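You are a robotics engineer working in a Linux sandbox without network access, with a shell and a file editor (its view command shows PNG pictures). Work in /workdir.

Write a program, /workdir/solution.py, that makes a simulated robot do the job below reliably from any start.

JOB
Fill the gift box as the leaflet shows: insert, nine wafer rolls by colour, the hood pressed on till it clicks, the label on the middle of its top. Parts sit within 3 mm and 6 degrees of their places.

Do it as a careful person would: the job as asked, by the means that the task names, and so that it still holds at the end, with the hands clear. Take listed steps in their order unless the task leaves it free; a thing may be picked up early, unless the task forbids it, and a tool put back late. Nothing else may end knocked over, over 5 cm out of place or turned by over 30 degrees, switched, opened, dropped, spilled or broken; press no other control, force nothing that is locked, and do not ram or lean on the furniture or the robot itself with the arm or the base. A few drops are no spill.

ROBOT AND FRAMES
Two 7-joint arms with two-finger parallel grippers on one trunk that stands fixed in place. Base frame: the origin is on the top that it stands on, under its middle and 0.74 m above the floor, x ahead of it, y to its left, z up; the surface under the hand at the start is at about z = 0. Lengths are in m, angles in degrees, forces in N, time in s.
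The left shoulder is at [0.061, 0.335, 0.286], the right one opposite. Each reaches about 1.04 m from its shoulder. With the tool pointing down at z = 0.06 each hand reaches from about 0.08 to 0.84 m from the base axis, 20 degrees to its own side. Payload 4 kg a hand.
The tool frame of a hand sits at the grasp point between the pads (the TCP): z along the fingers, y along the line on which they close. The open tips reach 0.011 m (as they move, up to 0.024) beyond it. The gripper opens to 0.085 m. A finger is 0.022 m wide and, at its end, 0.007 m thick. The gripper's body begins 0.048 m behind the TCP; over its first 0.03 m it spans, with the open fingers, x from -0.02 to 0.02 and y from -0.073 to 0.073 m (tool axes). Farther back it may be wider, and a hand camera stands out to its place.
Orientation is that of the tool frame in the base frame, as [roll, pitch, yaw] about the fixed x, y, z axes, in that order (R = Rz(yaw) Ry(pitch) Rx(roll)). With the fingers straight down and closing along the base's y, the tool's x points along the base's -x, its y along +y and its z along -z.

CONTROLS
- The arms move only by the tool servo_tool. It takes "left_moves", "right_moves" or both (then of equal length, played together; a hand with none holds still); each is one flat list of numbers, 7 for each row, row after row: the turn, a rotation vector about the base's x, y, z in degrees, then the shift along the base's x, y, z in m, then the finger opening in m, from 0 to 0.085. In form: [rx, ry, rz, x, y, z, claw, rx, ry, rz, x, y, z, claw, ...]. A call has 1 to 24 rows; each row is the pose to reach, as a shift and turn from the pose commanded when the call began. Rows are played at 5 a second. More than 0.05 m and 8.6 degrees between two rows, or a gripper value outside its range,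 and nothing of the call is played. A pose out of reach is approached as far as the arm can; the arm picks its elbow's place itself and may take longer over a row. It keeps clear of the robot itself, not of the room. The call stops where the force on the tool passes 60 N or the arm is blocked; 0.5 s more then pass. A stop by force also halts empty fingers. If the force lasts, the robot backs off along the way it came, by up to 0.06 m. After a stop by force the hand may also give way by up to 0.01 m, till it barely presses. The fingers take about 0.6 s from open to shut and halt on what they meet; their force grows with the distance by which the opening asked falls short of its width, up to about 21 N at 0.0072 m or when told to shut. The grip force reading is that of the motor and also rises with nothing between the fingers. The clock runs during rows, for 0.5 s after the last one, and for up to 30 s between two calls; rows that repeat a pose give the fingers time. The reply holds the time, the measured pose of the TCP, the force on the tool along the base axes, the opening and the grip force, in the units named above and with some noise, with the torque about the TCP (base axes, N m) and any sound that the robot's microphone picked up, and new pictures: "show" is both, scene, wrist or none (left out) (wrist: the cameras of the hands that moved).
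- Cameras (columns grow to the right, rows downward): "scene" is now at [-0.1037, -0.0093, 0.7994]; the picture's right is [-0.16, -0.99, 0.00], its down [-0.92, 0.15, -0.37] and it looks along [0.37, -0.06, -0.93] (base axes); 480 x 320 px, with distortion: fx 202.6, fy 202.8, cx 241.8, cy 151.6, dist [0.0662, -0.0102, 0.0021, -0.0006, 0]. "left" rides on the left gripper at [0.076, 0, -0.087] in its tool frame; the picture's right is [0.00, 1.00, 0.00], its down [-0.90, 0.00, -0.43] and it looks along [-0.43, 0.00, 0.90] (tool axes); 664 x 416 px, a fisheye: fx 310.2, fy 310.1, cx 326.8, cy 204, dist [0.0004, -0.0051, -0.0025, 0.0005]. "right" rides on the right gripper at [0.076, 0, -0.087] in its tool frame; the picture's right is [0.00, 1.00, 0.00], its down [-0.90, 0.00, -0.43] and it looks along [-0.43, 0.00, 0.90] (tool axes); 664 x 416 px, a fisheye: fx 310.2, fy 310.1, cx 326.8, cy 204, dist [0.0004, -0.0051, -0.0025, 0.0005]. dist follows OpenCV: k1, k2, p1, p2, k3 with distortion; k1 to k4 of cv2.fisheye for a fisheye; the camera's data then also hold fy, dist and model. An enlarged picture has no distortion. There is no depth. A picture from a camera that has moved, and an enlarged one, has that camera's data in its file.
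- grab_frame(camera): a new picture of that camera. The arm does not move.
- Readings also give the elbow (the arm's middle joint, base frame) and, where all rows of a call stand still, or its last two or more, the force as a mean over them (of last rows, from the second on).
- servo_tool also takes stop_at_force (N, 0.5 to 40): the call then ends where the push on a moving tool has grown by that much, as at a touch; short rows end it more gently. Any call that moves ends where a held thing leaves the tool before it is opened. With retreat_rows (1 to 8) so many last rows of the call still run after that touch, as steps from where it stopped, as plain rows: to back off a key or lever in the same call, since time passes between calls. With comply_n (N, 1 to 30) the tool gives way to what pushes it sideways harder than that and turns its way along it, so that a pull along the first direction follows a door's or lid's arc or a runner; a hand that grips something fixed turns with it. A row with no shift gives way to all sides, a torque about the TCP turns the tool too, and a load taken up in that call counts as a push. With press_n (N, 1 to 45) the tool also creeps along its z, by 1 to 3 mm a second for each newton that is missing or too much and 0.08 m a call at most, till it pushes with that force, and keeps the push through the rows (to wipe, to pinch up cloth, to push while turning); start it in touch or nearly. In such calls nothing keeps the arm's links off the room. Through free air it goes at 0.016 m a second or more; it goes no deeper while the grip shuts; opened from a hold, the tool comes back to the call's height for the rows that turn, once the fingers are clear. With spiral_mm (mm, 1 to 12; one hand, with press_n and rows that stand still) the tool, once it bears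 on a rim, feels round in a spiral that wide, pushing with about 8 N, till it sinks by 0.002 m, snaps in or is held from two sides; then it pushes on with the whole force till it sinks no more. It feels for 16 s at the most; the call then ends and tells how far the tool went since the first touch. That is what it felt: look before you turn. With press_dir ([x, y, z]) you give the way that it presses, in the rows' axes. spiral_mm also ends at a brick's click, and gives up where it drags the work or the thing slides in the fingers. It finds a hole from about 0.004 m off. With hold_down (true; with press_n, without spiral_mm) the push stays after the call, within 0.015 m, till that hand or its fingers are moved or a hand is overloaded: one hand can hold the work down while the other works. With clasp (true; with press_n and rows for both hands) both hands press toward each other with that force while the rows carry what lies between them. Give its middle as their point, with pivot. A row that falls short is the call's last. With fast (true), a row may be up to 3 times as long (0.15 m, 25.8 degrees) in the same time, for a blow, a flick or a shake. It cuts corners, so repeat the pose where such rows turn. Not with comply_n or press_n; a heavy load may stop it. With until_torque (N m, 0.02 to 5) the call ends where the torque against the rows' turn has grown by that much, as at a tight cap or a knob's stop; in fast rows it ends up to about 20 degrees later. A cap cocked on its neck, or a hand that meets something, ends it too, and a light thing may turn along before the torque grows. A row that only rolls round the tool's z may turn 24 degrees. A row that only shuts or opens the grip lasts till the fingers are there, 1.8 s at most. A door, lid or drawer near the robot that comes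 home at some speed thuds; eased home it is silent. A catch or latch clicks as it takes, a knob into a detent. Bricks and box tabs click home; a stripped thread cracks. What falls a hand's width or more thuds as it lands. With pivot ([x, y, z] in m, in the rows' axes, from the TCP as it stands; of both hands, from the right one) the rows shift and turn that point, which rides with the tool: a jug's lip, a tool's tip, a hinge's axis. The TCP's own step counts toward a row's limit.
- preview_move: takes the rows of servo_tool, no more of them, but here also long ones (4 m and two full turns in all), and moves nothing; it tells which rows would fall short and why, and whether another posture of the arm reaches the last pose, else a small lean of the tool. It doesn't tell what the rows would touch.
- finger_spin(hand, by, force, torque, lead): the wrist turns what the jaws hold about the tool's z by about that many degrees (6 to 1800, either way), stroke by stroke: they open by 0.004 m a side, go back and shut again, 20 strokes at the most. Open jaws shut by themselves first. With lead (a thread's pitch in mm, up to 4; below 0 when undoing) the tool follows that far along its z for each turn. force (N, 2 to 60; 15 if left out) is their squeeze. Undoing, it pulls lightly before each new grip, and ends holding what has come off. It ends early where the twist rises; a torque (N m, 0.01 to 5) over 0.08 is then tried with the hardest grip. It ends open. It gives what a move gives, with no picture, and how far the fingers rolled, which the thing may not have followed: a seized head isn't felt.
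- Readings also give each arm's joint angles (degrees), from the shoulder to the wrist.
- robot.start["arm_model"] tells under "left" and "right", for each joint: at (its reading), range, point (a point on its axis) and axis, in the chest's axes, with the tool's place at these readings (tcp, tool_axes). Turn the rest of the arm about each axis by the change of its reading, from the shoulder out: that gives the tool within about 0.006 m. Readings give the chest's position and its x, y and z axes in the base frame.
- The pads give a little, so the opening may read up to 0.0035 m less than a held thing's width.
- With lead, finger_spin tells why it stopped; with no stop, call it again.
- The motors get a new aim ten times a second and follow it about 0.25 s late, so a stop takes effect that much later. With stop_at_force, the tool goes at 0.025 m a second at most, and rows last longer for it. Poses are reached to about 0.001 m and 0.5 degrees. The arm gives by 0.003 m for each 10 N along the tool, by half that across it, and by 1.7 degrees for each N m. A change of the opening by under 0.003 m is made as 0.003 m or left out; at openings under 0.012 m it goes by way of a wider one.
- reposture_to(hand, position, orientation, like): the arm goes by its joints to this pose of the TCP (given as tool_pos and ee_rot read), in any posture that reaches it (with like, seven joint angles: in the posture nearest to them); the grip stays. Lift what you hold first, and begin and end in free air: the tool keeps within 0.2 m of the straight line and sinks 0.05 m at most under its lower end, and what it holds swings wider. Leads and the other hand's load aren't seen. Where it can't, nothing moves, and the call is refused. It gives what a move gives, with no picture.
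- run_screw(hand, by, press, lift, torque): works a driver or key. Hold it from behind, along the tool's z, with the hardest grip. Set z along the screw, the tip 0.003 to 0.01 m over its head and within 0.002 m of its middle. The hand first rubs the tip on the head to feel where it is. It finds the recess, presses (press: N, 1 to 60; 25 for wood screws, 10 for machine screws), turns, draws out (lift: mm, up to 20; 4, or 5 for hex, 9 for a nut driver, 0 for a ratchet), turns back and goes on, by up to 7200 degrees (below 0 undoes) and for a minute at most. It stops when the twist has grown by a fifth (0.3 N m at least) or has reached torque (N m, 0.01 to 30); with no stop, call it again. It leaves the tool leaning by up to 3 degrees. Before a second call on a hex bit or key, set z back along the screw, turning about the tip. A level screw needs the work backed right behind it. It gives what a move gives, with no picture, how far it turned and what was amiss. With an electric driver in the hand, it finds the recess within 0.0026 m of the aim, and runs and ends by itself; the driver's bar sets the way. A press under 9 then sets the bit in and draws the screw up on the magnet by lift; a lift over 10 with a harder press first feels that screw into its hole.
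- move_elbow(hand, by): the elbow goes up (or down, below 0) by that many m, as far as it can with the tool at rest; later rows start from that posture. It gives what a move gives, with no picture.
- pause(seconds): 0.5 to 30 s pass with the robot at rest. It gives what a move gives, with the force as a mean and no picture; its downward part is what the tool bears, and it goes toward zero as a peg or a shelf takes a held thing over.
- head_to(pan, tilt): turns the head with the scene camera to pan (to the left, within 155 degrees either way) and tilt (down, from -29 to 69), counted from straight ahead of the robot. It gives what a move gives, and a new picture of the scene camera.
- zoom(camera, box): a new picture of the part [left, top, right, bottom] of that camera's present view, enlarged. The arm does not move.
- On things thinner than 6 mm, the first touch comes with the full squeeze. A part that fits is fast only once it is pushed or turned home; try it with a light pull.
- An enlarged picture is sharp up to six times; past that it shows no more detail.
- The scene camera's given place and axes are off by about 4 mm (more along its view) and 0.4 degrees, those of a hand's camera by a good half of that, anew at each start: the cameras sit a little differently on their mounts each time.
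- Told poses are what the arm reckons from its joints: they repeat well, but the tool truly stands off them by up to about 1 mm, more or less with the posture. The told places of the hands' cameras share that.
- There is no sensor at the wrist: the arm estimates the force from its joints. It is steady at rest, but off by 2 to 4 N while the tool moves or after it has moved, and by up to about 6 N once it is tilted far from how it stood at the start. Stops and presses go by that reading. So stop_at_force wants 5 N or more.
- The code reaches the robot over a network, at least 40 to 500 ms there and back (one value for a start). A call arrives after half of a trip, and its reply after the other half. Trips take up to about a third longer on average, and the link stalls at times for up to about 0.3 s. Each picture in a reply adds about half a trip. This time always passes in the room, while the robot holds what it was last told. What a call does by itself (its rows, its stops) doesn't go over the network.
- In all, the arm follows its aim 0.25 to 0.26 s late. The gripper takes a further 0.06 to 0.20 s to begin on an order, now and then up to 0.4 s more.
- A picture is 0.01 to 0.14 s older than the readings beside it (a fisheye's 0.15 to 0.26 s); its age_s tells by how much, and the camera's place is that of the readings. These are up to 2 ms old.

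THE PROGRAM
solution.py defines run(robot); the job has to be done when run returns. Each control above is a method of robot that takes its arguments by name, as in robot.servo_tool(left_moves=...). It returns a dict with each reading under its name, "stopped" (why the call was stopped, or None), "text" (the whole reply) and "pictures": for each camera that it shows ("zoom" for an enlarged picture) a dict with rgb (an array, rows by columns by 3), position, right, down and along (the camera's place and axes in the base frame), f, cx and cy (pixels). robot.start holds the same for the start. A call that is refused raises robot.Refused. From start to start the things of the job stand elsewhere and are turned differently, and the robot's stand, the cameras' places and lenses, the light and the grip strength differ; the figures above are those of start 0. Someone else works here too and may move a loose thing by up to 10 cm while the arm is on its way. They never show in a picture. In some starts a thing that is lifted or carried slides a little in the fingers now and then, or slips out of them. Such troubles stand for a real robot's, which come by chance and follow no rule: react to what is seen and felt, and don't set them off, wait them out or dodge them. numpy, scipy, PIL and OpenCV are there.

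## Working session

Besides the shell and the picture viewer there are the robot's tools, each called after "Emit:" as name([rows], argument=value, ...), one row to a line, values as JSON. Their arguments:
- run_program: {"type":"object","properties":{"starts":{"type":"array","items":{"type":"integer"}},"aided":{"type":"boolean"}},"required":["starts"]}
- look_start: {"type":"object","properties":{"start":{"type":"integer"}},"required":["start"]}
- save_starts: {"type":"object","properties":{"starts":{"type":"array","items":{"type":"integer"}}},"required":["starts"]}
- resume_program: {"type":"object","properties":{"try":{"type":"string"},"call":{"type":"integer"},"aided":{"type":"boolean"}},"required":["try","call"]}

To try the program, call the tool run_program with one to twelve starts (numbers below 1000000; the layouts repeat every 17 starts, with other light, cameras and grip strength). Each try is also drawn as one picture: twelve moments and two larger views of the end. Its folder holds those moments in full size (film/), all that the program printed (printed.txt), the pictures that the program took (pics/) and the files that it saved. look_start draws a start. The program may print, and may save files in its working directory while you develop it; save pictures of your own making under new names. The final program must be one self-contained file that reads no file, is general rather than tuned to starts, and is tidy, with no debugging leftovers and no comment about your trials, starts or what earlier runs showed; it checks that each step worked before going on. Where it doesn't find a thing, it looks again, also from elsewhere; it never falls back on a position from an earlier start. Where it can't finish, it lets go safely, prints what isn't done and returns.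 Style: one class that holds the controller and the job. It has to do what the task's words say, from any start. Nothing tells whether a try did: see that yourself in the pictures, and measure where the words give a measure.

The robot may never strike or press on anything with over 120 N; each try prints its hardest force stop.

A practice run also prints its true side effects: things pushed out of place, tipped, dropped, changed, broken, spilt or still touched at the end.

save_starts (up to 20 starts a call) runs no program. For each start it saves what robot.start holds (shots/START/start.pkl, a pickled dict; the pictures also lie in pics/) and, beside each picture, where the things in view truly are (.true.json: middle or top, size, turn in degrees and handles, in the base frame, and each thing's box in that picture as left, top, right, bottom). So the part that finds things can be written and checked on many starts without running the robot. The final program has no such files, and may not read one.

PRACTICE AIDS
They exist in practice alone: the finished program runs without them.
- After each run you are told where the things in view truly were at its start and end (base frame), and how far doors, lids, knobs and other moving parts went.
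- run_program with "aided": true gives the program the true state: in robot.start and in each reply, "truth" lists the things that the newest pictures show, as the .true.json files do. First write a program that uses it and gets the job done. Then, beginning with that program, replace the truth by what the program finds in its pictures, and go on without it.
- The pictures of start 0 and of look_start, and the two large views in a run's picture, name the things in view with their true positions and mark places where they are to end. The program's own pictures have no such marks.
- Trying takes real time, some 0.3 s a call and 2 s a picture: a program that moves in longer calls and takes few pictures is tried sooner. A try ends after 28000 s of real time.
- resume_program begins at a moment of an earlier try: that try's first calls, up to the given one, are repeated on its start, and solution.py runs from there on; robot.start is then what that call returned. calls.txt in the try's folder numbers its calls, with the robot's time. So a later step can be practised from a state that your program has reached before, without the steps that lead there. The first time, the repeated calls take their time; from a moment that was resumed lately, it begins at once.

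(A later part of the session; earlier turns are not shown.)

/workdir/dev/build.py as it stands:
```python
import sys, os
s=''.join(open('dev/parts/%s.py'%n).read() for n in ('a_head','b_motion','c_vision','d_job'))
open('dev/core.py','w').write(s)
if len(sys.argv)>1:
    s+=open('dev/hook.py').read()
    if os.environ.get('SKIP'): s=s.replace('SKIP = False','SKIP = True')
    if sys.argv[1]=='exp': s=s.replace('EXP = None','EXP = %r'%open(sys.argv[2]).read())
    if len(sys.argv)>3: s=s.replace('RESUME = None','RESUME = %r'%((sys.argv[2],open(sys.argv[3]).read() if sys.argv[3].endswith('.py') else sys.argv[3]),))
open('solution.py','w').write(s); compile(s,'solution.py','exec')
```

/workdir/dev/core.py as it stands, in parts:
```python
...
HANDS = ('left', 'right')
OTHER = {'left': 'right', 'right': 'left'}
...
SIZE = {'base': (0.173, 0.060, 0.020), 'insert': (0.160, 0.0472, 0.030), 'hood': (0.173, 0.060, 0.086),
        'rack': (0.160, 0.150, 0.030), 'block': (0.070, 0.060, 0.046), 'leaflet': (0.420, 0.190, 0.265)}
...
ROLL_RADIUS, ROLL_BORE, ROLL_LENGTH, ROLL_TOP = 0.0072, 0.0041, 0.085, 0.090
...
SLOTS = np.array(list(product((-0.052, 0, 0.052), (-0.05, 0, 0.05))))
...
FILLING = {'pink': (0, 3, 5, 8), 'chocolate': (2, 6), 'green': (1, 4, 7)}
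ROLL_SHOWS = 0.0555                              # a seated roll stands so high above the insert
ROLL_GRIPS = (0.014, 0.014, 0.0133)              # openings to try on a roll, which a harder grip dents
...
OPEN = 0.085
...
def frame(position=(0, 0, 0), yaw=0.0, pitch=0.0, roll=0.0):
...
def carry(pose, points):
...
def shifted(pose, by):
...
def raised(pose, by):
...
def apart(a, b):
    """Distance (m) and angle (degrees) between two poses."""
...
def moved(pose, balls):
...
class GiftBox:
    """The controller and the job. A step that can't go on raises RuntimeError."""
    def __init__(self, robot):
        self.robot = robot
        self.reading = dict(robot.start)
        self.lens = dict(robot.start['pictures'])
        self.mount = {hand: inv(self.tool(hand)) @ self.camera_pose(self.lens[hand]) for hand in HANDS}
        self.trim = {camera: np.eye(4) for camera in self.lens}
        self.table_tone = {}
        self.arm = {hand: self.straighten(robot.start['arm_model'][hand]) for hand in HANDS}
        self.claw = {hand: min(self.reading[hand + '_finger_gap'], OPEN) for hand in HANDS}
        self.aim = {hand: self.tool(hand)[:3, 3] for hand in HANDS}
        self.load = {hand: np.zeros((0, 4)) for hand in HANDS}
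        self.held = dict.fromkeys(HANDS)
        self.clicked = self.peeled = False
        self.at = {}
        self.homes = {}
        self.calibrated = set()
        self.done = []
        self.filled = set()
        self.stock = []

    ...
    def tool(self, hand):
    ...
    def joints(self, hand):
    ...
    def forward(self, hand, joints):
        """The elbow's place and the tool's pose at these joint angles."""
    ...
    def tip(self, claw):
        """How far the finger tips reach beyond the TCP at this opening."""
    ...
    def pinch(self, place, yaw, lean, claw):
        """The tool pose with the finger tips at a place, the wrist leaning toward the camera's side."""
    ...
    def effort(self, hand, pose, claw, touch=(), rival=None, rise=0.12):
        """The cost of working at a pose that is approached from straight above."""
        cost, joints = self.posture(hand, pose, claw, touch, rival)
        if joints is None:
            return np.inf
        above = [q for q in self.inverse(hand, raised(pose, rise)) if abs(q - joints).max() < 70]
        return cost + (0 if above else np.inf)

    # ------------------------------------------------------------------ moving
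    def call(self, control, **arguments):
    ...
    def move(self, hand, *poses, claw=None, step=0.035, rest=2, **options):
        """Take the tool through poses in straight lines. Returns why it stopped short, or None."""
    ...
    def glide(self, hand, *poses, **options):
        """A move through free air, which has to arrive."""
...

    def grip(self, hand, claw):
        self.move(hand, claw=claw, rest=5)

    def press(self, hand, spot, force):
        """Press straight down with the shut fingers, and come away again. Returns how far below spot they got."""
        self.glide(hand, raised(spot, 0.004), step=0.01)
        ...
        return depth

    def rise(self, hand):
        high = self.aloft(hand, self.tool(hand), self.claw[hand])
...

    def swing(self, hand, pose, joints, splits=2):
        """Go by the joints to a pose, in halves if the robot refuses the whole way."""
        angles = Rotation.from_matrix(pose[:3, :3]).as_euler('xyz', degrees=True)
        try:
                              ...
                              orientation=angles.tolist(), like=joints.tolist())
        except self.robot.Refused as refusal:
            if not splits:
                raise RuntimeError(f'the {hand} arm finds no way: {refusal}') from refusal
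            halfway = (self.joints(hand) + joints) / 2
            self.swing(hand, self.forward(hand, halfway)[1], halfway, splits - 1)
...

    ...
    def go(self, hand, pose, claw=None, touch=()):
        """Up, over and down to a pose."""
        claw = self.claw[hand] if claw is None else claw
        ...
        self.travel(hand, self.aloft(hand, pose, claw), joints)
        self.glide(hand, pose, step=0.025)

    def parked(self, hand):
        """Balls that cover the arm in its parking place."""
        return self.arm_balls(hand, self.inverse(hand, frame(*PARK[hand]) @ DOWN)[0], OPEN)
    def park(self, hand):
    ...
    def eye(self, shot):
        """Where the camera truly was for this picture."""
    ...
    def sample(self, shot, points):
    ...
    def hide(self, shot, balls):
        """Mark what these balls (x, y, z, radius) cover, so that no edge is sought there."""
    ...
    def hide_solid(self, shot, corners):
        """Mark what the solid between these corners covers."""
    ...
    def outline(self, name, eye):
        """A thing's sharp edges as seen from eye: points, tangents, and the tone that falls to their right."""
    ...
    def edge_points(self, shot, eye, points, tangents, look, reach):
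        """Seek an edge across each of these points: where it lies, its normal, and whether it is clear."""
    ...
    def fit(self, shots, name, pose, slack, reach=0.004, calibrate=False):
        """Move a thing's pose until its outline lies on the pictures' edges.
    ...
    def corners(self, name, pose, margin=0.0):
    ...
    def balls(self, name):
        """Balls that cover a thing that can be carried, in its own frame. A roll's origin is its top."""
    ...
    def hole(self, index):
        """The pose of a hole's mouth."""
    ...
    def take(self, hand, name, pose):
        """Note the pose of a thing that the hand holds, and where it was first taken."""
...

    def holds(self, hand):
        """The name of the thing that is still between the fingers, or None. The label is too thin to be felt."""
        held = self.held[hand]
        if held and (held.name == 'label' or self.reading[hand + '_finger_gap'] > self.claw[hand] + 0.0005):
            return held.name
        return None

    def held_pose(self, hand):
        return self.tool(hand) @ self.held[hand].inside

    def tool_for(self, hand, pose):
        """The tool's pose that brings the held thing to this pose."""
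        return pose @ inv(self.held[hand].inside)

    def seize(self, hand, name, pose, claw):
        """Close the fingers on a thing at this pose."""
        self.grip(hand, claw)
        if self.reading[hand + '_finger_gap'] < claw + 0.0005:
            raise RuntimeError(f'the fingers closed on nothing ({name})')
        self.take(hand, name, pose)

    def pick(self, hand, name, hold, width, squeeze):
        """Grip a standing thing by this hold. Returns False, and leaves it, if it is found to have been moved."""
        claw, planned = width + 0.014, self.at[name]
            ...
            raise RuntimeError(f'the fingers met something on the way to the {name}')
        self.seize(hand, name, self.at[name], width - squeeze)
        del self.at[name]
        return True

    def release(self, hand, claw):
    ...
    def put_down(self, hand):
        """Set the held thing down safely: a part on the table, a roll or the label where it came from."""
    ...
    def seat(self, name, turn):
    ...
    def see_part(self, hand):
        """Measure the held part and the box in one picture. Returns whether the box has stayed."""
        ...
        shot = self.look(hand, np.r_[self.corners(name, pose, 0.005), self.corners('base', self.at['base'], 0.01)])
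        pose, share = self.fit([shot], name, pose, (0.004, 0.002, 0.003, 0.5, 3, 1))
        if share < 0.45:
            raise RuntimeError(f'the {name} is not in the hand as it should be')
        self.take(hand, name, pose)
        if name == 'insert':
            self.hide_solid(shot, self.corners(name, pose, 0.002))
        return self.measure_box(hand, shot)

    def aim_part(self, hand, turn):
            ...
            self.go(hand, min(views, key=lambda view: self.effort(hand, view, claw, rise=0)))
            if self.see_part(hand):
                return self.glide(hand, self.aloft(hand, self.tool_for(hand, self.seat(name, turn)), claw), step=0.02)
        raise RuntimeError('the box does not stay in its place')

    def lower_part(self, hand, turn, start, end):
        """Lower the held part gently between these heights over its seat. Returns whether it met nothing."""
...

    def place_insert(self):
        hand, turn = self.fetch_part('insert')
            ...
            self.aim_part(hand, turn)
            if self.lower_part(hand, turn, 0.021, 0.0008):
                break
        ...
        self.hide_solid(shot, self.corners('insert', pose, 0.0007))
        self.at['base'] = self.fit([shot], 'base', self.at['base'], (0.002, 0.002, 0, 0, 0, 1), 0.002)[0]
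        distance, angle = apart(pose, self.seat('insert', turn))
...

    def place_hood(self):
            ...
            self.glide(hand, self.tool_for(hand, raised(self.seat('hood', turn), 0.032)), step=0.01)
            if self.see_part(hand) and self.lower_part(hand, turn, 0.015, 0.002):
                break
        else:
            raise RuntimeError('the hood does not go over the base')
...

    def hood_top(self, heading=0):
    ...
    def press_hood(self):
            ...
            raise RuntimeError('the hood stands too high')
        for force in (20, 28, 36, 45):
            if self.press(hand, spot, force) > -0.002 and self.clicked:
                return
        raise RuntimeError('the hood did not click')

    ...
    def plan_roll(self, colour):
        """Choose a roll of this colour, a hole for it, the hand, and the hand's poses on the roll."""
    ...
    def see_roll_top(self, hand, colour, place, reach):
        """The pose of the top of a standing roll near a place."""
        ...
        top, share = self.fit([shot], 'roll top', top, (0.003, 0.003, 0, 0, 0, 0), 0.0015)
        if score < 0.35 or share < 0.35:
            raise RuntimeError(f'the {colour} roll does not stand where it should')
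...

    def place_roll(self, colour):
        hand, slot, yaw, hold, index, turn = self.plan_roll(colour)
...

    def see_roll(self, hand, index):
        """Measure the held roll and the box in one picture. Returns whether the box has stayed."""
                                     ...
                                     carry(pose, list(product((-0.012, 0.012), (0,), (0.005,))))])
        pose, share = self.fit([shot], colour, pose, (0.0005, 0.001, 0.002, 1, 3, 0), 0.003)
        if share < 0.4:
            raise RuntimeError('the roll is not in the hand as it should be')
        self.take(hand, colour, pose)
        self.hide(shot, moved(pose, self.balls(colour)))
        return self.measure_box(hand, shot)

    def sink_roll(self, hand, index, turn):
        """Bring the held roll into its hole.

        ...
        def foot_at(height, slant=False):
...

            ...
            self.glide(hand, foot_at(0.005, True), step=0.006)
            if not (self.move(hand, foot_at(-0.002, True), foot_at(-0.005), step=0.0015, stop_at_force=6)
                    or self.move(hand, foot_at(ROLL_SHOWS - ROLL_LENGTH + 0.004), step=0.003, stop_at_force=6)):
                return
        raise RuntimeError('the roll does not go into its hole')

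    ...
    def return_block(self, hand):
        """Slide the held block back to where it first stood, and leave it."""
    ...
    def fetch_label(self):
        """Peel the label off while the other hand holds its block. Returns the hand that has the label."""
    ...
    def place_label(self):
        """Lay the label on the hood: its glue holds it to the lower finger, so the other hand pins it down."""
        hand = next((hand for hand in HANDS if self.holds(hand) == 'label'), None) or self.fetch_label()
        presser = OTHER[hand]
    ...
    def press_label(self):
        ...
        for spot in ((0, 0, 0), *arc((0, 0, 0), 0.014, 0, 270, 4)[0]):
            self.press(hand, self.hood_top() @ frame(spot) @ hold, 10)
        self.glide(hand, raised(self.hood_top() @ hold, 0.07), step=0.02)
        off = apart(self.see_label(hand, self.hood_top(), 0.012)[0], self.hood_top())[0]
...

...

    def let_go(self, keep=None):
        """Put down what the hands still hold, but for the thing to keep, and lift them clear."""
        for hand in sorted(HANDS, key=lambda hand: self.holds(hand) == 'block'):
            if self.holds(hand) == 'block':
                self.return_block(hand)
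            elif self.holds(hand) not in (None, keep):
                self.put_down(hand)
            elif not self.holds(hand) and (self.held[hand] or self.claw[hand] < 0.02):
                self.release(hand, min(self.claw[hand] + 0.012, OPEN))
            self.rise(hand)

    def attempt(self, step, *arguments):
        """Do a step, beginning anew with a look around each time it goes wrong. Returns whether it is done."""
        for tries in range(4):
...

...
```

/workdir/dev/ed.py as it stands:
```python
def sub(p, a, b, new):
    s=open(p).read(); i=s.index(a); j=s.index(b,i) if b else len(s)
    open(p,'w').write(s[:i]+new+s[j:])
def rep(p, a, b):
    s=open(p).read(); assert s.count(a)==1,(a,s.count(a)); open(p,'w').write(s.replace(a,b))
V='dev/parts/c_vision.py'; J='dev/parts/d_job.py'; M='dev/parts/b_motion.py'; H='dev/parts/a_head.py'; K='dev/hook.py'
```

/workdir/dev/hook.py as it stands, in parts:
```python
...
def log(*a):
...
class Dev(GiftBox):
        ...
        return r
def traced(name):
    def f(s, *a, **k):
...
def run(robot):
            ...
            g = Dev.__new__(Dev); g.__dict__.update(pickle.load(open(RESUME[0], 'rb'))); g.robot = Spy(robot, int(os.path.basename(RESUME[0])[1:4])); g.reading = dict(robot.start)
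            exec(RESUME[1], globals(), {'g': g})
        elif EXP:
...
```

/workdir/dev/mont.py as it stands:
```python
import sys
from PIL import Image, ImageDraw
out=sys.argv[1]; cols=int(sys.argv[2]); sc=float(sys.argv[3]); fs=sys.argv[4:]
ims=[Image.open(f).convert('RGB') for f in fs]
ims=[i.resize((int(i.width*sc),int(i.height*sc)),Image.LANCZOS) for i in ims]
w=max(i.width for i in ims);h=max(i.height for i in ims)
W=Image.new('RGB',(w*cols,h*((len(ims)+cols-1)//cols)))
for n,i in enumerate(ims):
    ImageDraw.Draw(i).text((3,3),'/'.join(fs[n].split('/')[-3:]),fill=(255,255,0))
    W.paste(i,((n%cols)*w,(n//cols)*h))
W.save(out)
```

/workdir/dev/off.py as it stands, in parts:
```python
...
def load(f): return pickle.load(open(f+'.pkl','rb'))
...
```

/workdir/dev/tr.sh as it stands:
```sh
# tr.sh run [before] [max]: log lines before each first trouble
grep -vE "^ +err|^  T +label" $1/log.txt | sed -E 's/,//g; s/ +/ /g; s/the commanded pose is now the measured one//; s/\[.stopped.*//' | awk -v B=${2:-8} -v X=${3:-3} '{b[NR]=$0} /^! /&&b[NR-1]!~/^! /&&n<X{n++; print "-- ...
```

```bash
cd /workdir && cat > /tmp/edit1.py <<'EOF'
exec(open('dev/ed.py').read())
rep(M,"""        self.homes = {}
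""","""        self.homes = {}
        self.shunned = []
""")
# motion
rep(M,"""        return cost + (0 if above else np.inf)
""","""        failed = sum(side == hand and norm((pose - other)[:2, 3]) < 0.025 and apart(pose, other)[1] < 12
                     for side, other in self.shunned)
        return cost + 60 * failed + (0 if above else np.inf)
""")
sub(M,"    def press(self, hand, spot, force):","    def rise(self","")
rep(M,'''        """Go by the joints to a pose, in halves if the robot refuses the whole way."""''','''        """Go by the joints to a pose: in halves if the robot refuses the whole way, and at last by the servo."""''')
rep(M,"""        except self.robot.Refused as refusal:
            if not splits:
                raise RuntimeError(f'the {hand} arm finds no way: {refusal}') from refusal
""","""        except self.robot.Refused:
            if not splits:
                way = np.linspace(self.joints(hand), joints, 6)[1:-1]
                return self.glide(hand, *[self.forward(hand, stage)[1] for stage in way], pose)
""")
rep(M,'''        """Up, over and down to a pose."""''','''        """Up, over and down to a pose. One that the hand does not get to is shunned in later plans."""''')
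rep(M,"""        if joints is None:
            raise RuntimeError(f'the {hand} arm does not reach')
        self.rise(hand)
""","""        self.shunned.append((hand, pose))
        if joints is None:
            raise RuntimeError(f'the {hand} arm does not reach')
        self.rise(hand)
""")
rep(M,"""        self.glide(hand, pose, step=0.025)

""","""        self.glide(hand, pose, step=0.025)
        self.shunned.pop()

""")
rep(M,"""    def grip(self, hand, claw):
        self.move(hand, claw=claw, rest=5)
""","""    def grip(self, hand, claw):
        return self.move(hand, claw=claw, rest=5)
""")
# holding
sub(J,"    def holds(self, hand):","    def held_pose(",'''    def holds(self, hand):
        """Whether the thing taken is still between the fingers. A roll is too soft to be felt, the label too thin."""
        name = self.held[hand] and self.held[hand].name
        if name in FILLING:
            return self.fit_held(hand, self.look(hand, moved(self.tool(hand), self.load[hand])[:, :3]))
        return name == 'label' or name and self.reading[hand + '_finger_gap'] > self.claw[hand] + 0.001

    def fit_held(self, hand, shot):
        """Measure how the held thing sits in the fingers, where it may have slid or swung. Returns whether it does."""
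        name, pads = self.held[hand].name, self.tool(hand) @ frame((0, 0, self.tip(self.claw[hand]) - 0.007))
        slack = (0.0005, 0.001, 0.002, 1, 3, 0) if name in FILLING else (0.004, 0.002, 0.003, 0.5, 3, 1)
        best = (0.5, None)
        for swung, slid in product((0, 6, -6, 12, -12), (0, 0.005, -0.005, 0.01, -0.01)):
            doubt = 0.004 * abs(swung) + 6 * abs(slid)
            if best[0] < 0.85 - doubt:
                guess = raised(pads @ frame(pitch=swung) @ inv(pads) @ self.held_pose(hand), -slid)
                pose, share = self.fit([shot], name, guess, slack, 0.003 if name in FILLING else 0.004)
                best = max(best, (share - doubt, pose), key=lambda choice: choice[0])
        if best[1] is not None:
            self.take(hand, name, best[1])
        return best[1] is not None

''')
sub(J,"    def seize(self","    def pick(","")
rep(J,"""        self.seize(hand, name, self.at[name], width - squeeze)
        del self.at[name]
""","""        self.grip(hand, width - squeeze)
        self.take(hand, name, self.at[name])
        if not self.holds(hand):
            raise RuntimeError(f'the fingers closed on nothing instead of the {name}')
        del self.at[name]
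""")
rep(J,"""        pose, share = self.fit([shot], name, pose, (0.004, 0.002, 0.003, 0.5, 3, 1))
        if share < 0.45:
            raise RuntimeError(f'the {name} is not in the hand as it should be')
        self.take(hand, name, pose)
        if name == 'insert':
            self.hide_solid(shot, self.corners(name, pose, 0.002))
""","""        if not self.fit_held(hand, shot):
            raise RuntimeError(f'the {name} is not in the hand as it should be')
        if name == 'insert':
            self.hide_solid(shot, self.corners(name, self.held_pose(hand), 0.002))
""")
sub(J,"    def lower_part(","    def place_insert(",'''    def feel(self, hand, *poses):
        """Take the held thing gently through these poses. Returns whether it got to the last one."""
        way = [self.tool_for(hand, pose) for pose in poses]
        self.move(hand, *way, step=0.0015, stop_at_force=7)
        return apart(self.tool(hand), way[-1])[0] < 0.003

    def lower_insert(self, hand, turn):
        """Dip one end of the insert into the base, bring it against the wall there, and let the other follow."""
        end = frame((SIZE['insert'][0] / 2, 0, 0))
        way = [self.seat('insert', turn) @ end @ frame((along, 0, height), pitch=tilt) @ inv(end)
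               for along, height, tilt in ((-0.003, 0.021, 3.5), (-0.003, 0.011, 3.5), (0.0025, 0.011, 3.5),
                                           (0.0015, 0.011, 0), (0.0015, 0.0008, 0))]
        self.glide(hand, self.tool_for(hand, way[0]), step=0.015)
        self.at['base'] = shifted(self.at['base'], 0.0015 * way[-1][:3, 0])
        return self.feel(hand, *way[1:])

''')
rep(J,"self.lower_part(hand, turn, 0.021, 0.0008)","self.lower_insert(hand, turn)")
rep(J,"(0.002, 0.002, 0, 0, 0, 1), 0.002)[0]","(0.002, 0.002, 0, 0, 0, 1), 0.003)[0]")
rep(J,"""            if self.see_part(hand) and self.lower_part(hand, turn, 0.015, 0.002):
                break
""","""            if self.see_part(hand):
                self.glide(hand, self.tool_for(hand, raised(self.seat('hood', turn), 0.015)), step=0.015)
                if self.feel(hand, raised(self.seat('hood', turn), 0.002)):
                    break
""")
rep(J,"""        for force in (20, 28, 36, 45):
            if self.press(hand, spot, force) > -0.002 and self.clicked:
                return
""","""        for force, step in ((18, 0.0015), (28, 0.0016), (38, 0.002), (40, 0.004)):
            self.move(hand, raised(spot, -0.0009 * force), step=step, stop_at_force=force)
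            self.move(hand, raised(spot, 0.004), step=0.005)
            if self.clicked:
                return
""")
rep(J,"""            self.press(hand, self.hood_top() @ frame(spot) @ hold, 10)
""","""            self.glide(hand, raised(self.hood_top() @ frame(spot) @ hold, 0.003), step=0.01)
            self.move(hand, rest=8, press_n=10, press_dir=[0, 0, -1])
            self.move(hand, raised(self.tool(hand), 0.015), step=0.005, rest=1)
""")
rep(J,"if score < 0.35 or share < 0.35:","if score < 0.2 or score + share < 0.8:")
sub(J,"    def place_roll(self","    def see_roll(self",'''    def roll_stays(self, hand):
        """Whether the held roll's top is still where it was between the fingers."""
        top = self.held_pose(hand)
        shot = self.look(hand, carry(top, self.balls(self.held[hand].name)[:4, :3]))
        points, tangents, look = self.outline(self.held[hand].name, carry(inv(top), self.eye(shot)[:3, 3]))[0]
        clear = self.edge_points(shot, self.eye(shot), carry(top, points), tangents @ top[:3, :3].T, look, 0.003)[-1]
        return clear[3:-3].mean() > 0.5

    def fetch_roll(self, hand, colour, slot, yaw, hold):
        """Draw a roll out of the rack, with the lightest grip that holds it."""
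        top = frame(carry(self.at['rack'], (*SLOTS[slot], ROLL_TOP)), yaw)
        self.park(OTHER[hand])
        self.go(hand, raised(top @ hold, 0.04), 0.03)
        for claw in ROLL_GRIPS:
            top = self.see_roll_top(hand, colour, top[:3, 3], 0.014) @ frame(yaw=yaw)
            self.glide(hand, raised(top @ hold, 0.025), top @ hold, step=0.01)
            if self.grip(hand, claw):
                self.grip(hand, claw)
            self.take(hand, colour, top)
            if not self.move(hand, raised(top @ hold, 0.016), step=0.008) and self.roll_stays(hand):
                self.stock[slot] = None
                return self.glide(hand, raised(top @ hold, 0.035), step=0.01, rest=0)
            self.release(hand, 0.03)
            self.glide(hand, raised(top @ hold, 0.04), step=0.01)
        raise RuntimeError(f'the {colour} roll does not come out of the rack')

    def place_roll(self, colour):
        hand, slot, yaw, hold, index, turn = self.plan_roll(colour)
        self.fetch_roll(hand, colour, slot, yaw, hold)
        self.sink_roll(hand, index, turn)
        self.release(hand, 0.021)
        self.filled.add(index)
        self.glide(hand, raised(self.tool(hand), 0.045), step=0.015)
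        self.see_roll_top(hand, colour, raised(self.hole(index), ROLL_SHOWS)[:3, 3], 0.005)

''')
rep(J,"""        pose, share = self.fit([shot], colour, pose, (0.0005, 0.001, 0.002, 1, 3, 0), 0.003)
        if share < 0.4:
            raise RuntimeError('the roll is not in the hand as it should be')
        self.take(hand, colour, pose)
        self.hide(shot, moved(pose, self.balls(colour)))
""","""        if not self.fit_held(hand, shot):
            raise RuntimeError('the roll is not in the hand as it should be')
        self.hide(shot, moved(self.held_pose(hand), self.balls(colour)))
""")
rep(J,"""            if not (self.move(hand, foot_at(-0.002, True), foot_at(-0.005), step=0.0015, stop_at_force=6)
                    or self.move(hand, foot_at(ROLL_SHOWS - ROLL_LENGTH + 0.004), step=0.003, stop_at_force=6)):
                return
""","""            stopped = self.move(hand, foot_at(-0.002, True), foot_at(-0.008), step=0.0015, stop_at_force=6)
            if not stopped and self.roll_stays(hand):
                self.move(hand, foot_at(ROLL_SHOWS - ROLL_LENGTH + 0.004), step=0.003, stop_at_force=6)
                return
""")
rep(J,"""        hand = next((hand for hand in HANDS if self.holds(hand) == 'label'), None) or self.fetch_label()""","""        hand = next((hand for hand in HANDS if self.held[hand]), None) or self.fetch_label()""")
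sub(J,"    def let_go(self","    def attempt(",'''    def let_go(self, keep=None):
        """Put down what the hands still hold, but for the thing to keep, and lift them clear."""
        names = {hand: self.held[hand].name if self.holds(hand) else None for hand in HANDS}
        for hand in sorted(HANDS, key=lambda hand: names[hand] == 'block'):
            if names[hand] == 'block':
                self.return_block(hand)
            elif names[hand] not in (None, keep):
                self.put_down(hand)
            elif not names[hand] and (self.held[hand] or self.claw[hand] < 0.02):
                self.release(hand, min(self.claw[hand] + 0.012, OPEN))
            self.rise(hand)

''')
rep(K,"def traced(name):","""def _stays(s, hand):
    r = GiftBox.roll_stays(s, hand); log('  z%d stays' % s.robot.pic, r); return r
Dev.roll_stays = _stays
def traced(name):""")
EOF
python /tmp/edit1.py && python dev/build.py dev && python -m pyflakes dev/core.py 2>/dev/null | head
cat > dev/sm.sh <<'EOF'
# sm.sh runs... : one-glance summary
for r in "$@"; do echo "== $r $(tail -1 $r/printed.txt | cut -c1-80)"; grep -E '^! |REFUSED|stays False|thud|crack|left the tool|Traceback' $r/log.txt | sed -E 's/.*(#[0-9]+) .* g ([0-9.]+ [0-9.]+).*left the tool.*/\1 left-tool g \2/' | awk '{k=$0; sub(/^! [a-z_]+: /,"",k)} k!=p{print} {p=k}' | cut -c1-130 | head -${N:-8}; grep '^V' $r/log.txt | sed -E 's/ +/ /g; s/rolls.*time/time/' | cut -c1-200; done
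EOF
```

```text
(no output)
```

Emit:
run_program(starts=[2,13,6,7], aided=true)

```text
start 2: the program ran to its end; ended at 895 s after 438 calls; force stops 0; side effects: none; picture: runs/038_start2/film.png
truly, at the start (base frame, m): gift box base middle [0.245, 0.01, 0.01], turned -46.0 degrees; holed insert middle [0.216, 0.294, 0.015], turned -84.0 degrees; pink wafer roll middle [0.215, -0.168, 0.048], turned -90.0 degrees; pink wafer roll middle [0.215, -0.22, 0.048], turned -90.0 degrees; pink wafer roll middle [0.215, -0.272, 0.048], turned -90.0 degrees; pink wafer roll middle [0.265, -0.168, 0.048], turned -90.0 degrees; chocolate wafer roll middle [0.265, -0.22, 0.048], turned -90.0 degrees; chocolate wafer roll middle [0.265, -0.272, 0.048], turned -90.0 degrees; green wafer roll middle [0.315, -0.168, 0.048], turned -90.0 degrees; green wafer roll middle [0.315, -0.22, 0.048], turned -90.0 degrees; green wafer roll middle [0.315, -0.272, 0.048], turned -90.0 degrees; gift label middle [0.362, 0.056, 0.046], turned -67.0 degrees; clear hood middle [0.298, 0.275, 0.043], turned -93.0 degrees; label block middle [0.386, 0.066, 0.023], turned -67.0 degrees; leaflet middle [0.59, -0.071, 0.133], turned -90.0 degrees; roll rack middle [0.265, -0.22, 0.015], turned -90.0 degrees
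truly, at the end (base frame, m): gift box base middle [0.243, 0.012, 0.01], turned -45.0 degrees; holed insert middle [0.244, 0.011, 0.019], turned 135.0 degrees; pink wafer roll middle [0.297, -0.027, 0.047], turned -90.0 degrees; pink wafer roll middle [0.224, 0.013, 0.047], turned 90.0 degrees; pink wafer roll middle [0.247, -0.009, 0.047], turned 105.0 degrees; pink wafer roll middle [0.208, 0.065, 0.047], turned -61.0 degrees; chocolate wafer roll middle [0.275, -0.002, 0.047], turned -59.0 degrees; chocolate wafer roll middle [0.23, 0.043, 0.047], turned -60.0 degrees; green wafer roll middle [0.253, 0.02, 0.047], turned -60.0 degrees; green wafer roll middle [0.202, 0.037, 0.047], turned -45.0 degrees; green wafer roll middle [0.269, -0.031, 0.047], turned -30.0 degrees; gift label middle [0.243, 0.012, 0.096], turned 135.0 degrees; clear hood middle [0.243, 0.012, 0.053], turned -45.0 degrees; tea towel middle [0.224, 0.569, 0.023], its own corners [[0.287, 0.671, 0.034], [0.172, 0.653, 0.001], [0.217, 0.522, 0.058], [0.321, 0.506, 0.005]], 26% lying open; roll rack middle [0.265, -0.22, 0.015], turned -90.0 degrees
Trouble: the label is not where it should be.
Trouble: the label is not where it should be.
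Trouble: the label is not where it should be.
Trouble: the label is not where it should be.
Not done: label, pressing the label

start 13: the program ran to its end; ended at 196 s after 89 calls; force stops 0; side effects: none; picture: runs/038_start13/film.png
truly, at the start (base frame, m): gift box base middle [0.197, 0.014, 0.01], turned 137.0 degrees; holed insert middle [0.162, 0.322, 0.015], turned 79.0 degrees; pink wafer roll middle [0.165, -0.118, 0.048], turned -90.0 degrees; pink wafer roll middle [0.165, -0.17, 0.048], turned -90.0 degrees; pink wafer roll middle [0.165, -0.222, 0.048], turned -90.0 degrees; pink wafer roll middle [0.215, -0.118, 0.048], turned -90.0 degrees; chocolate wafer roll middle [0.215, -0.17, 0.048], turned -90.0 degrees; chocolate wafer roll middle [0.215, -0.222, 0.048], turned -90.0 degrees; green wafer roll middle [0.265, -0.118, 0.048], turned -90.0 degrees; green wafer roll middle [0.265, -0.17, 0.048], turned -90.0 degrees; green wafer roll middle [0.265, -0.222, 0.048], turned -90.0 degrees; gift label middle [0.342, 0.103, 0.046], turned -81.0 degrees; clear hood middle [0.281, 0.342, 0.043], turned 102.0 degrees; leaflet middle [0.528, 0.086, 0.133], turned -88.0 degrees; label block middle [0.368, 0.107, 0.023], turned -81.0 degrees; roll rack middle [0.215, -0.17, 0.015], turned -90.0 degrees
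truly, at the end (base frame, m): gift box base middle [0.197, 0.014, 0.01], turned 137.0 degrees; holed insert middle [0.162, 0.322, 0.015], turned 79.0 degrees; pink wafer roll middle [0.165, -0.118, 0.048], turned -90.0 degrees; pink wafer roll middle [0.165, -0.17, 0.048], turned -90.0 degrees; pink wafer roll middle [0.165, -0.222, 0.048], turned -90.0 degrees; pink wafer roll middle [0.215, -0.118, 0.048], turned -90.0 degrees; chocolate wafer roll middle [0.215, -0.17, 0.048], turned -90.0 degrees; chocolate wafer roll middle [0.215, -0.222, 0.048], turned -90.0 degrees; green wafer roll middle [0.265, -0.118, 0.048], turned -90.0 degrees; green wafer roll middle [0.265, -0.17, 0.048], turned -90.0 degrees; green wafer roll middle [0.265, -0.222, 0.048], turned -90.0 degrees; gift label middle [0.342, 0.103, 0.046], turned -81.0 degrees; clear hood middle [0.281, 0.342, 0.043], turned 102.0 degrees; tea towel middle [0.174, 0.619, 0.023], its own corners [[0.237, 0.721, 0.034], [0.122, 0.703, 0.001], [0.167, 0.572, 0.058], [0.271, 0.556, 0.005]], 26% lying open; roll rack middle [0.215, -0.17, 0.015], turned -90.0 degrees
Trouble: the right hand did not get through: out of reach.
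Trouble: the right arm has no free way.
Trouble: the right hand did not get through: out of reach.
Trouble: the right arm has no free way.
Not done: insert, pink rolls, chocolate rolls, green rolls, hood, pressing the hood, label, pressing the label

start 6: the program ran to its end; ended at 287 s after 154 calls; force stops 0; side effects: none; picture: runs/038_start6/film.png
truly, at the start (base frame, m): gift box base middle [0.229, -0.049, 0.01], turned -75.0 degrees; holed insert middle [0.14, 0.191, 0.015], turned -68.0 degrees; pink wafer roll middle [0.16, -0.216, 0.048], turned -88.0 degrees; pink wafer roll middle [0.162, -0.268, 0.048], turned -88.0 degrees; pink wafer roll middle [0.163, -0.32, 0.048], turned -88.0 degrees; pink wafer roll middle [0.21, -0.215, 0.048], turned -88.0 degrees; chocolate wafer roll middle [0.212, -0.267, 0.048], turned -88.0 degrees; chocolate wafer roll middle [0.213, -0.319, 0.048], turned -88.0 degrees; green wafer roll middle [0.26, -0.213, 0.048], turned -88.0 degrees; green wafer roll middle [0.262, -0.265, 0.048], turned -88.0 degrees; green wafer roll middle [0.263, -0.317, 0.048], turned -88.0 degrees; gift label middle [0.331, 0.059, 0.046], turned -99.0 degrees; clear hood middle [0.279, 0.232, 0.043], turned -96.0 degrees; leaflet middle [0.528, -0.085, 0.133], turned -86.0 degrees; label block middle [0.357, 0.055, 0.023], turned -99.0 degrees; roll rack middle [0.212, -0.267, 0.015], turned -88.0 degrees
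truly, at the end (base frame, m): gift box base middle [0.228, -0.047, 0.01], turned -75.0 degrees; holed insert middle [0.228, -0.047, 0.019], turned 105.0 degrees; pink wafer roll middle [0.161, -0.216, 0.048], turned -88.0 degrees; pink wafer roll middle [0.162, -0.268, 0.048], turned -88.0 degrees; pink wafer roll middle [0.163, -0.32, 0.048], turned -88.0 degrees; pink wafer roll middle [0.21, -0.215, 0.048], turned -88.0 degrees; chocolate wafer roll middle [0.212, -0.267, 0.048], turned -88.0 degrees; chocolate wafer roll middle [0.213, -0.319, 0.048], turned -88.0 degrees; green wafer roll middle [0.26, -0.213, 0.048], turned -88.0 degrees; green wafer roll middle [0.262, -0.265, 0.048], turned -88.0 degrees; green wafer roll middle [0.263, -0.317, 0.048], turned -88.0 degrees; gift label middle [0.331, 0.059, 0.046], turned -99.0 degrees; clear hood middle [0.279, 0.232, 0.043], turned -96.0 degrees; tea towel middle [0.174, 0.52, 0.023], its own corners [[0.236, 0.621, 0.034], [0.122, 0.603, 0.001], [0.167, 0.472, 0.058], [0.27, 0.456, 0.005]], 26% lying open; roll rack middle [0.212, -0.267, 0.015], turned -88.0 degrees
Trouble: the pink roll does not stand where it should.
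Trouble: the pink roll does not stand where it should.
Trouble: the pink roll does not stand where it should.
Trouble: the pink roll does not stand where it should.
Not done: pink rolls, chocolate rolls, green rolls, hood, pressing the hood, label, pressing the label

start 7: the program ran to its end; ended at 690 s after 365 calls; force stops 0; side effects: gift label is still touched; picture: runs/038_start7/film.png
truly, at the start (base frame, m): gift box base middle [0.215, -0.003, 0.01], turned -112.0 degrees; holed insert middle [0.171, 0.254, 0.015], turned 84.0 degrees; pink wafer roll middle [0.164, -0.209, 0.048], turned -90.0 degrees; pink wafer roll middle [0.164, -0.261, 0.048], turned -90.0 degrees; pink wafer roll middle [0.164, -0.313, 0.048], turned -90.0 degrees; pink wafer roll middle [0.214, -0.209, 0.048], turned -90.0 degrees; chocolate wafer roll middle [0.214, -0.261, 0.048], turned -90.0 degrees; chocolate wafer roll middle [0.214, -0.313, 0.048], turned -90.0 degrees; green wafer roll middle [0.264, -0.209, 0.048], turned -90.0 degrees; green wafer roll middle [0.264, -0.261, 0.048], turned -90.0 degrees; green wafer roll middle [0.264, -0.313, 0.048], turned -90.0 degrees; gift label middle [0.326, -0.01, 0.046], turned -94.0 degrees; clear hood middle [0.285, 0.233, 0.043], turned -102.0 degrees; leaflet middle [0.503, -0.075, 0.133], turned -90.0 degrees; label block middle [0.352, -0.012, 0.023], turned -94.0 degrees; roll rack middle [0.214, -0.261, 0.015], turned -90.0 degrees
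truly, at the end (base frame, m): gift box base middle [0.217, 0.0, 0.01], turned -111.0 degrees; holed insert middle [0.217, -0.001, 0.019], turned 69.0 degrees; pink wafer roll middle [0.204, -0.066, 0.047], turned -156.0 degrees; pink wafer roll middle [0.2, -0.011, 0.047], turned -142.0 degrees; pink wafer roll middle [0.212, 0.018, 0.047], turned -111.0 degrees; pink wafer roll middle [0.251, 0.053, 0.047], turned -141.0 degrees; chocolate wafer roll middle [0.216, -0.036, 0.047], turned -126.0 degrees; chocolate wafer roll middle [0.24, 0.023, 0.047], turned -112.0 degrees; green wafer roll middle [0.223, 0.048, 0.047], turned -52.0 degrees; green wafer roll middle [0.228, -0.006, 0.047], turned -111.0 degrees; green wafer roll middle [0.188, -0.042, 0.047], turned -81.0 degrees; gift label middle [0.27, 0.51, 0.32], turned 40.0 degrees; clear hood middle [0.217, 0.0, 0.053], turned -111.0 degrees; label block middle [0.352, -0.012, 0.023], turned -93.0 degrees; leaflet middle [0.503, -0.075, 0.133], turned -90.0 degrees; roll rack middle [0.214, -0.261, 0.015], turned -90.0 degrees
Trouble: the right arm has no free way.
Trouble: the right arm has no free way.
Trouble: the right arm has no free way.
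Trouble: the right arm has no free way.
Not done: label, pressing the label
```

```bash
cd /workdir && bash dev/sm.sh runs/038_start{2,7}; bash dev/tr.sh runs/038_start2 12 2 190; bash dev/tr.sh runs/038_start6 6 1; for r in runs/038_start{2,7}; do awk '/^> fetch_roll #/{f=1} f&&/ g 1[0-9]\.[0-9] /{match($0,/ g [0-9.]+ [0-9.]+/); printf "%s%s |", substr($0,RSTART+2,RLENGTH-2), ($0~/STOP/?"!":""); f=0} END{print ""}' $r/log.txt; done
```

```text
== runs/038_start2 Not done: label, pressing the label
#152 left-tool g 14.1 0.0
#249 left-tool g 14.4 0.0
! place_label: the label is not where it should be
! put_down: the left arm has no free way
V nsert [ 1.4 -0. 19. ] y0 t0 | hood [-0. -0. 53.] y0 t0 | label [-0. -0. 96.] y0 t0 | time 894.5
== runs/038_start7 Not done: label, pressing the label
#134 left-tool g 14.4 0.0
#231 left-tool g 13.9 1.0
  #356 REFUSED reposture_to it found no way there; nothing moved
! place_label: the right arm has no free way
! put_down: the left arm has no free way
V nsert [ 0.9 0.4 19. ] y0 t0 | hood [ 0. 0. 53.] y0 t0 | label [-495.1 -133.3 320. ] y-29 t89 | time 667.2
-----
 z362 fit insert 0.87 [243.1 11.5 4.3|0.0 0.0 134.9] d [-0.4 -0.2 0.3|0.0 0.0 0.0] 
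 #363 720s ser l [262.8 33.4 119.0] [-110.0 0.0 135.2] F [-1.7 1.2 -1.8] g 0.4 15.5 
 #365 723s ser r [228.0 -2.2 128.1] [179.9 0.0 -135.2] F [0.9 0.3 3.2] g 0.0 19.0 
 #367 726s ser r [228.8 -1.4 120.4] [179.8 0.2 -135.2] F [-0.4 -0.4 10.2] g 0.0 12.5 {'press_n': 10 'hold_down': True 'press_dir': [0 0 -1]} ['right_still pressing with: 10']
 #368 727s ser l [262.6 33.3 121.8] [-110.0 0.1 135.2] F [-1.5 0.9 -2.6] g 6.5 0.0 ['right_still pressing with: 10']
 #369 730s ser l [272.7 43.6 121.8] [-110.1 0.1 135.2] F [-2.7 0.9 -2.0] g 6.5 0.0 ['right_still pressing with: 10']
 #371 732s ser l [291.2 61.7 126.1] [-110.1 0.1 135.2] F [-3.3 -0.6 -1.3] g 6.5 0.0 ['right_still pressing with: 10']
 #373 735s ser r [228.1 -2.4 150.8] [179.9 0.1 -135.2] F [1.6 0.4 0.4] g 0.0 18.7 
 #375 737s ser r [228.4 -1.7 180.8] [-179.7 -0.3 -134.7] F [-1.0 0.0 0.8] g 0.0 18.2 
 #376 739s ser l [291.0 61.6 125.9] [-110.0 0.1 135.2] F [-3.3 -0.7 -1.3] g 0.0 18.3 
 z377 search label 0.15 [241.4 13.2 96.3|0.0 0.0 -135.1]
 z377 fit label 1.00 [241.9 12.0 97.7|0.0 0.0 -135.1] d [0.5 1.2 1.4|0.0 0.0 -0.0] 
! place_label: the label is not where it should be
-----
 z386 search insert 0.69 [230.5 13.5 4.0|0.0 0.0 138.0]
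 z389 search insert 0.69 [229.5 12.4 4.0|0.0 0.0 137.0]
 z386 search rack 0.95 [265.0 -216.0 0.0|0.0 0.0 -90.0]
 z390 search rack 0.96 [265.0 -216.0 0.0|0.0 0.0 -89.0]
> place_label #390 []
 #391 772s rep l [248.5 34.4 162.8] [-109.9 -0.1 137.0] F [-2.5 0.9 -1.6] g 0.0 18.6 [12 47 0 116 -55 78 -103] 
 #392 773s ser l [248.7 34.5 162.9] [-110.0 0.0 137.0] F [-2.5 1.0 -1.5] g 0.0 18.6 
 #393 774s ser r [320.0 -339.9 400.2] [180.0 0.3 0.0] F [1.7 0.7 0.0] g 0.0 18.8 
 #394 783s rep r [215.0 -2.1 239.0] [-180.0 0.1 -133.0] F [0.5 1.4 0.9] g 0.0 19.0 [64 11 0 106 0 61 162] 
 #395 784s ser r [215.0 -2.0 239.2] [180.0 0.1 -133.1] F [0.6 1.6 0.7] g 0.0 18.2 
 z396 search label 0.24 [226.7 -7.4 146.3|-0.0 20.0 -133.0]
 z396 fit label 0.18 [226.2 -9.0 145.7|-0.0 20.0 -133.0] d [1.6 0.7 -0.1|0.0 0.0 -0.0] 
! place_label: the label is not where it should be
-----
 #78 188s ser r [159.4 -206.3 116.7] [179.8 19.6 90.1] F [-1.3 -1.9 0.9] g 14.4 0.2 
 z79 stays False
 #80 190s ser r [159.3 -206.4 116.5] [179.8 20.2 90.1] F [-1.3 -1.9 1.0] g 30.4 0.0 
 #81 192s ser r [159.2 -206.6 140.7] [-179.6 19.8 90.3] F [-0.8 -0.6 0.1] g 30.4 0.1 
 z82 search pink 0.32 [160.6 -213.3 90.0|0.0 0.0 0.0]
 z82 fit roll top 0.42 [160.8 -213.5 90.0|0.0 0.0 0.0] d [0.1 -0.2 0.0|0.0 0.0 0.0] 
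! fetch_roll: the pink roll does not stand where it should
 14.4 0.6 | 14.8 0.8 | 14.4 0.9 | 14.1 0.0! | 14.4 0.9 | 14.8 1.1 | 14.4 0.8 | 14.4 0.0! | 14.4 0.6 |
 14.4 0.9 | 14.9 1.4 | 14.9 1.5 | 14.4 0.0! | 14.4 1.6 | 14.9 0.5 | 14.9 1.5 | 13.9 1.0! | 14.9 1.1 |
```

```bash
cd /workdir && python dev/mont.py /tmp/m.png 3 0.5 runs/038_start2/f377_label.jpg runs/038_start6/f82_rolltop.jpg runs/038_start6/f082_rolltop.jpg runs/038_start6/z079.png runs/038_start6/f074_rolltop.jpg runs/038_start6/f075_rolltop.jpg 2>/dev/null || (ls runs/038_start6/f0[78]*; python dev/mont.py /tmp/m.png 3 0.5 runs/038_start2/f377_label.jpg runs/038_start6/z079.png runs/038_start6/f0[78]*rolltop.jpg); grep -A12 -m1 "> fetch_roll" runs/038_start6/log.txt | grep -v " err" | sed 's/,//g' | cut -c1-150
```

```text
runs/038_start6/f074_rolltop.jpg
runs/038_start6/f082_rolltop.jpg
> fetch_roll #70 ['right' 'pink' 0 270]
  #71 176s ser r [214.4 -272.8 189.7] [-180.0 -0.1 20.6] F [0.6 0.4 2.2] g 30.4 0.0   
  #72 179s rep r [155.1 -211.9 150.6] [179.8 19.9 89.9] F [0.7 -3.9 0.5] g 30.4 0.0 [64 9 -2 136 10 53 15]  
  #73 180s ser r [155.1 -211.9 140.7] [-179.7 20.3 90.0] F [-0.6 -2.6 2.1] g 30.4 0.1   
  z74 search pink 0.34 [160.0 -213.0 90.0|0.0 0.0 0.0]
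  z74 fit roll top 0.50 [159.6 -212.8 90.0|0.0 0.0 0.0] d [-0.4 0.2 0.0|0.0 0.0 0.0] 
  #75 183s ser r [159.6 -206.8 101.0] [179.8 19.7 89.8] F [-0.7 -2.0 1.5] g 30.4 0.1   
  #76 185s ser r [159.6 -206.8 101.0] [179.8 19.7 90.3] F [-0.9 -2.0 1.5] g 14.4 0.1  STOP stopped in row 5 (right hand): the held thing left the tool
  #77 186s ser r [159.7 -206.8 101.0] [179.8 19.7 90.1] F [-0.8 -2.2 1.6] g 14.4 0.1   
  #78 188s ser r [159.4 -206.3 116.7] [179.8 19.6 90.1] F [-1.3 -1.9 0.9] g 14.4 0.2   
```

View /tmp/m.png

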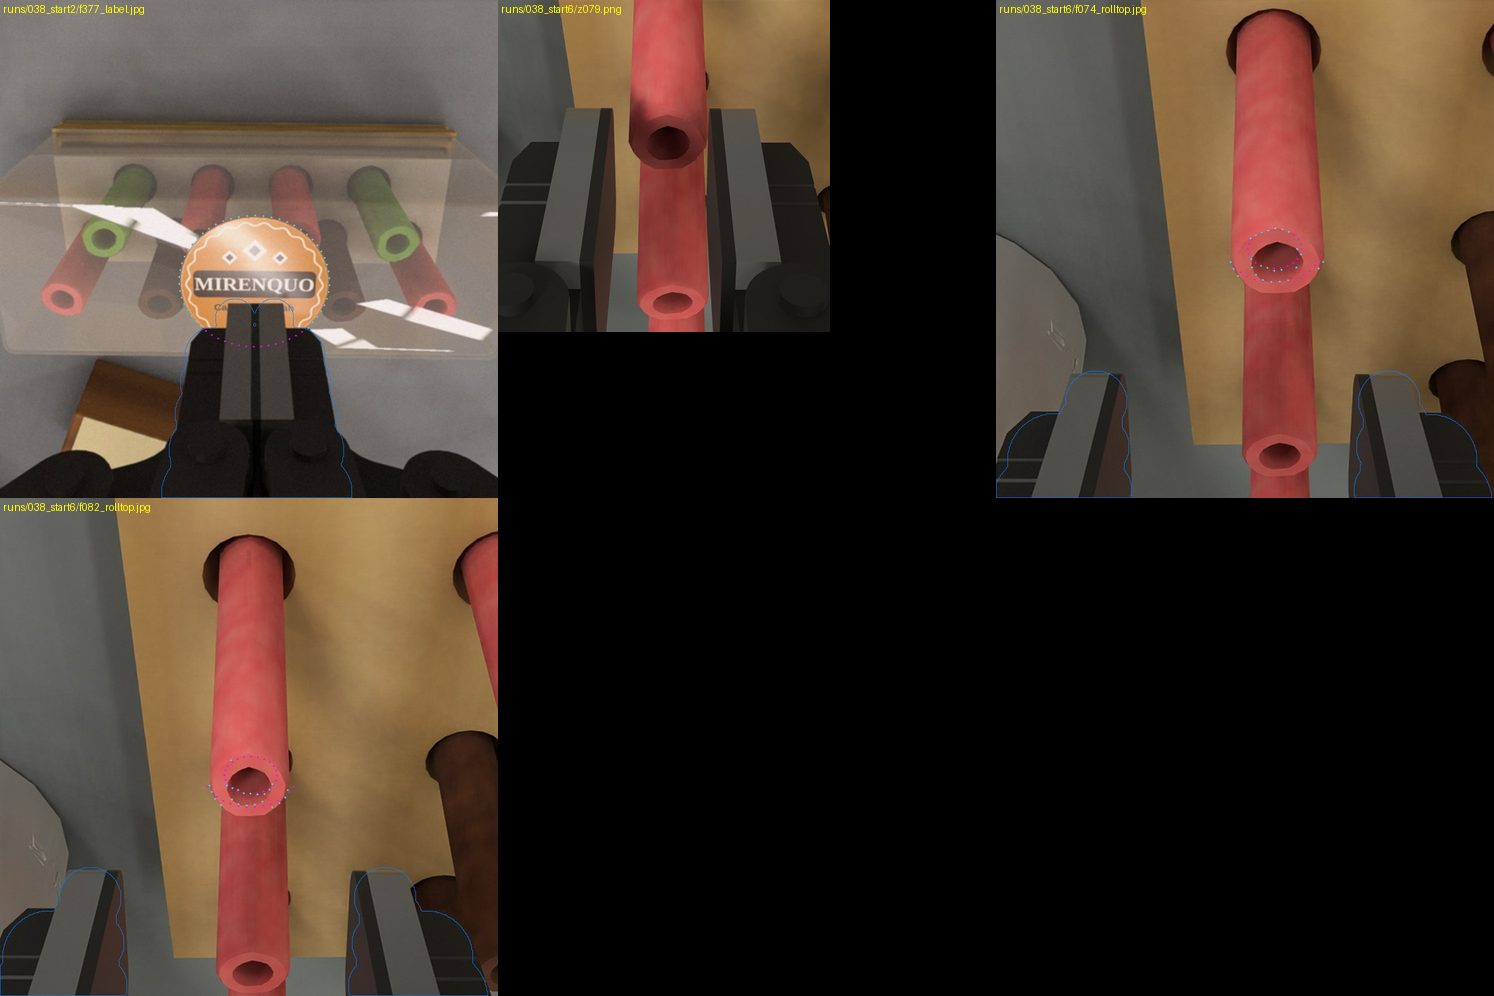

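```bash
cd /workdir && cat > dev/e10.py <<'EOF'
hand='right'
def close(*cs, n=5):
    rows=[]
    for c in cs[:-1]: rows+=[0,0,0,0,0,0,c]*4
    r=g.call('servo_tool', right_moves=rows+[0,0,0,0,0,0,cs[-1]]*n); g.claw[hand]=cs[-1]
    return '%.1f/%.1f%s' % (r['right_finger_gap']*1000, r['right_finger_force'], '!' if r['stopped'] else '')
def width(top):
    s=g.look(hand, top[:3,3]+np.array(list(product((-0.03, 0.03), (-0.03, 0.03), (0,)))))
    eye=g.eye(s); f=np.degrees(np.arctan2(*(eye[:2,3]-top[:2,3])[::-1])); side=frame(top[:3,3],f); w=[]
    ys=np.linspace(-.012,.012,241)
    for z in (-.016,-.02,-.024,-.028,-.032):
        t=g.sample(s,carry(side,np.c_[0*ys,ys,0*ys+z])); v=gaussian_filter1d(np.nan_to_num(t),1.5,axis=0,order=1); r=norm(v*(1.5,1,.5),axis=1)
        a=ys[25:80][r[25:80].argmax()]; b=ys[160:215][r[160:215].argmax()]; w.append(b-a)
    return '%.1f'%(np.median(w)*1000)
globals().update(locals())
g.park('left')
for slot,seq in enumerate([(.014,),(.012,),(.0135,),(.0145,),(.014,),(.012,),(.0135,),(.0145,),(.013,)]):
    colour=g.stock[slot]; best=None
    for lean,yw in product((0,8,14,20,25),(225,210,240,150,120,135,300,330,60,30)):
        hold=g.pinch(frame((0.005*np.tan(np.radians(lean)),0,-0.014+.0001*lean)),0,lean,0); top=frame(carry(g.at['rack'],(*SLOTS[slot],ROLL_TOP)),yw)
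        c=g.effort(hand,top@hold,.03,('stock',))+lean
        if best is None or c<best[0]: best=(c,hold,top,yw,lean)
    c,hold,top,yw,lean=best
    if c>400: continue
    g.go(hand, raised(top@hold,.04), .03)
    top=g.see_roll_top(hand,colour,top[:3,3],.005)@frame(yaw=yw); w0=width(top)
    g.glide(hand, raised(top@hold,.025), top@hold, step=.01)
    out=[]
    for k in range(5):
        out.append(close(*seq)); close(.03,n=3)
    g.glide(hand, raised(top@hold,.04))
    log('GRIP',slot,colour[0],yw,lean,seq[-1],' '.join(out),w0,'>',width(top))
g.grip(hand,0); log('GRIP G',g.reading['right_finger_force'])
EOF
ls runs/038_start7/s*place_roll.pkl runs/033_start10/s*place_roll.pkl | sort -t/ -k2,2 -k3,3 | awk -F/ '!s[$2]++'; sed -i 's/^            exec(RESUME\[1\]/            g.__dict__.setdefault("shunned", [])\n            exec(RESUME[1]/' dev/hook.py
```

```text
runs/033_start10/s076_place_roll.pkl
runs/038_start7/s062_place_roll.pkl
```

```bash
cd /workdir && python dev/build.py dev /workdir/runs/033_start10/s076_place_roll.pkl dev/e10.py
```

```text
(no output)
```

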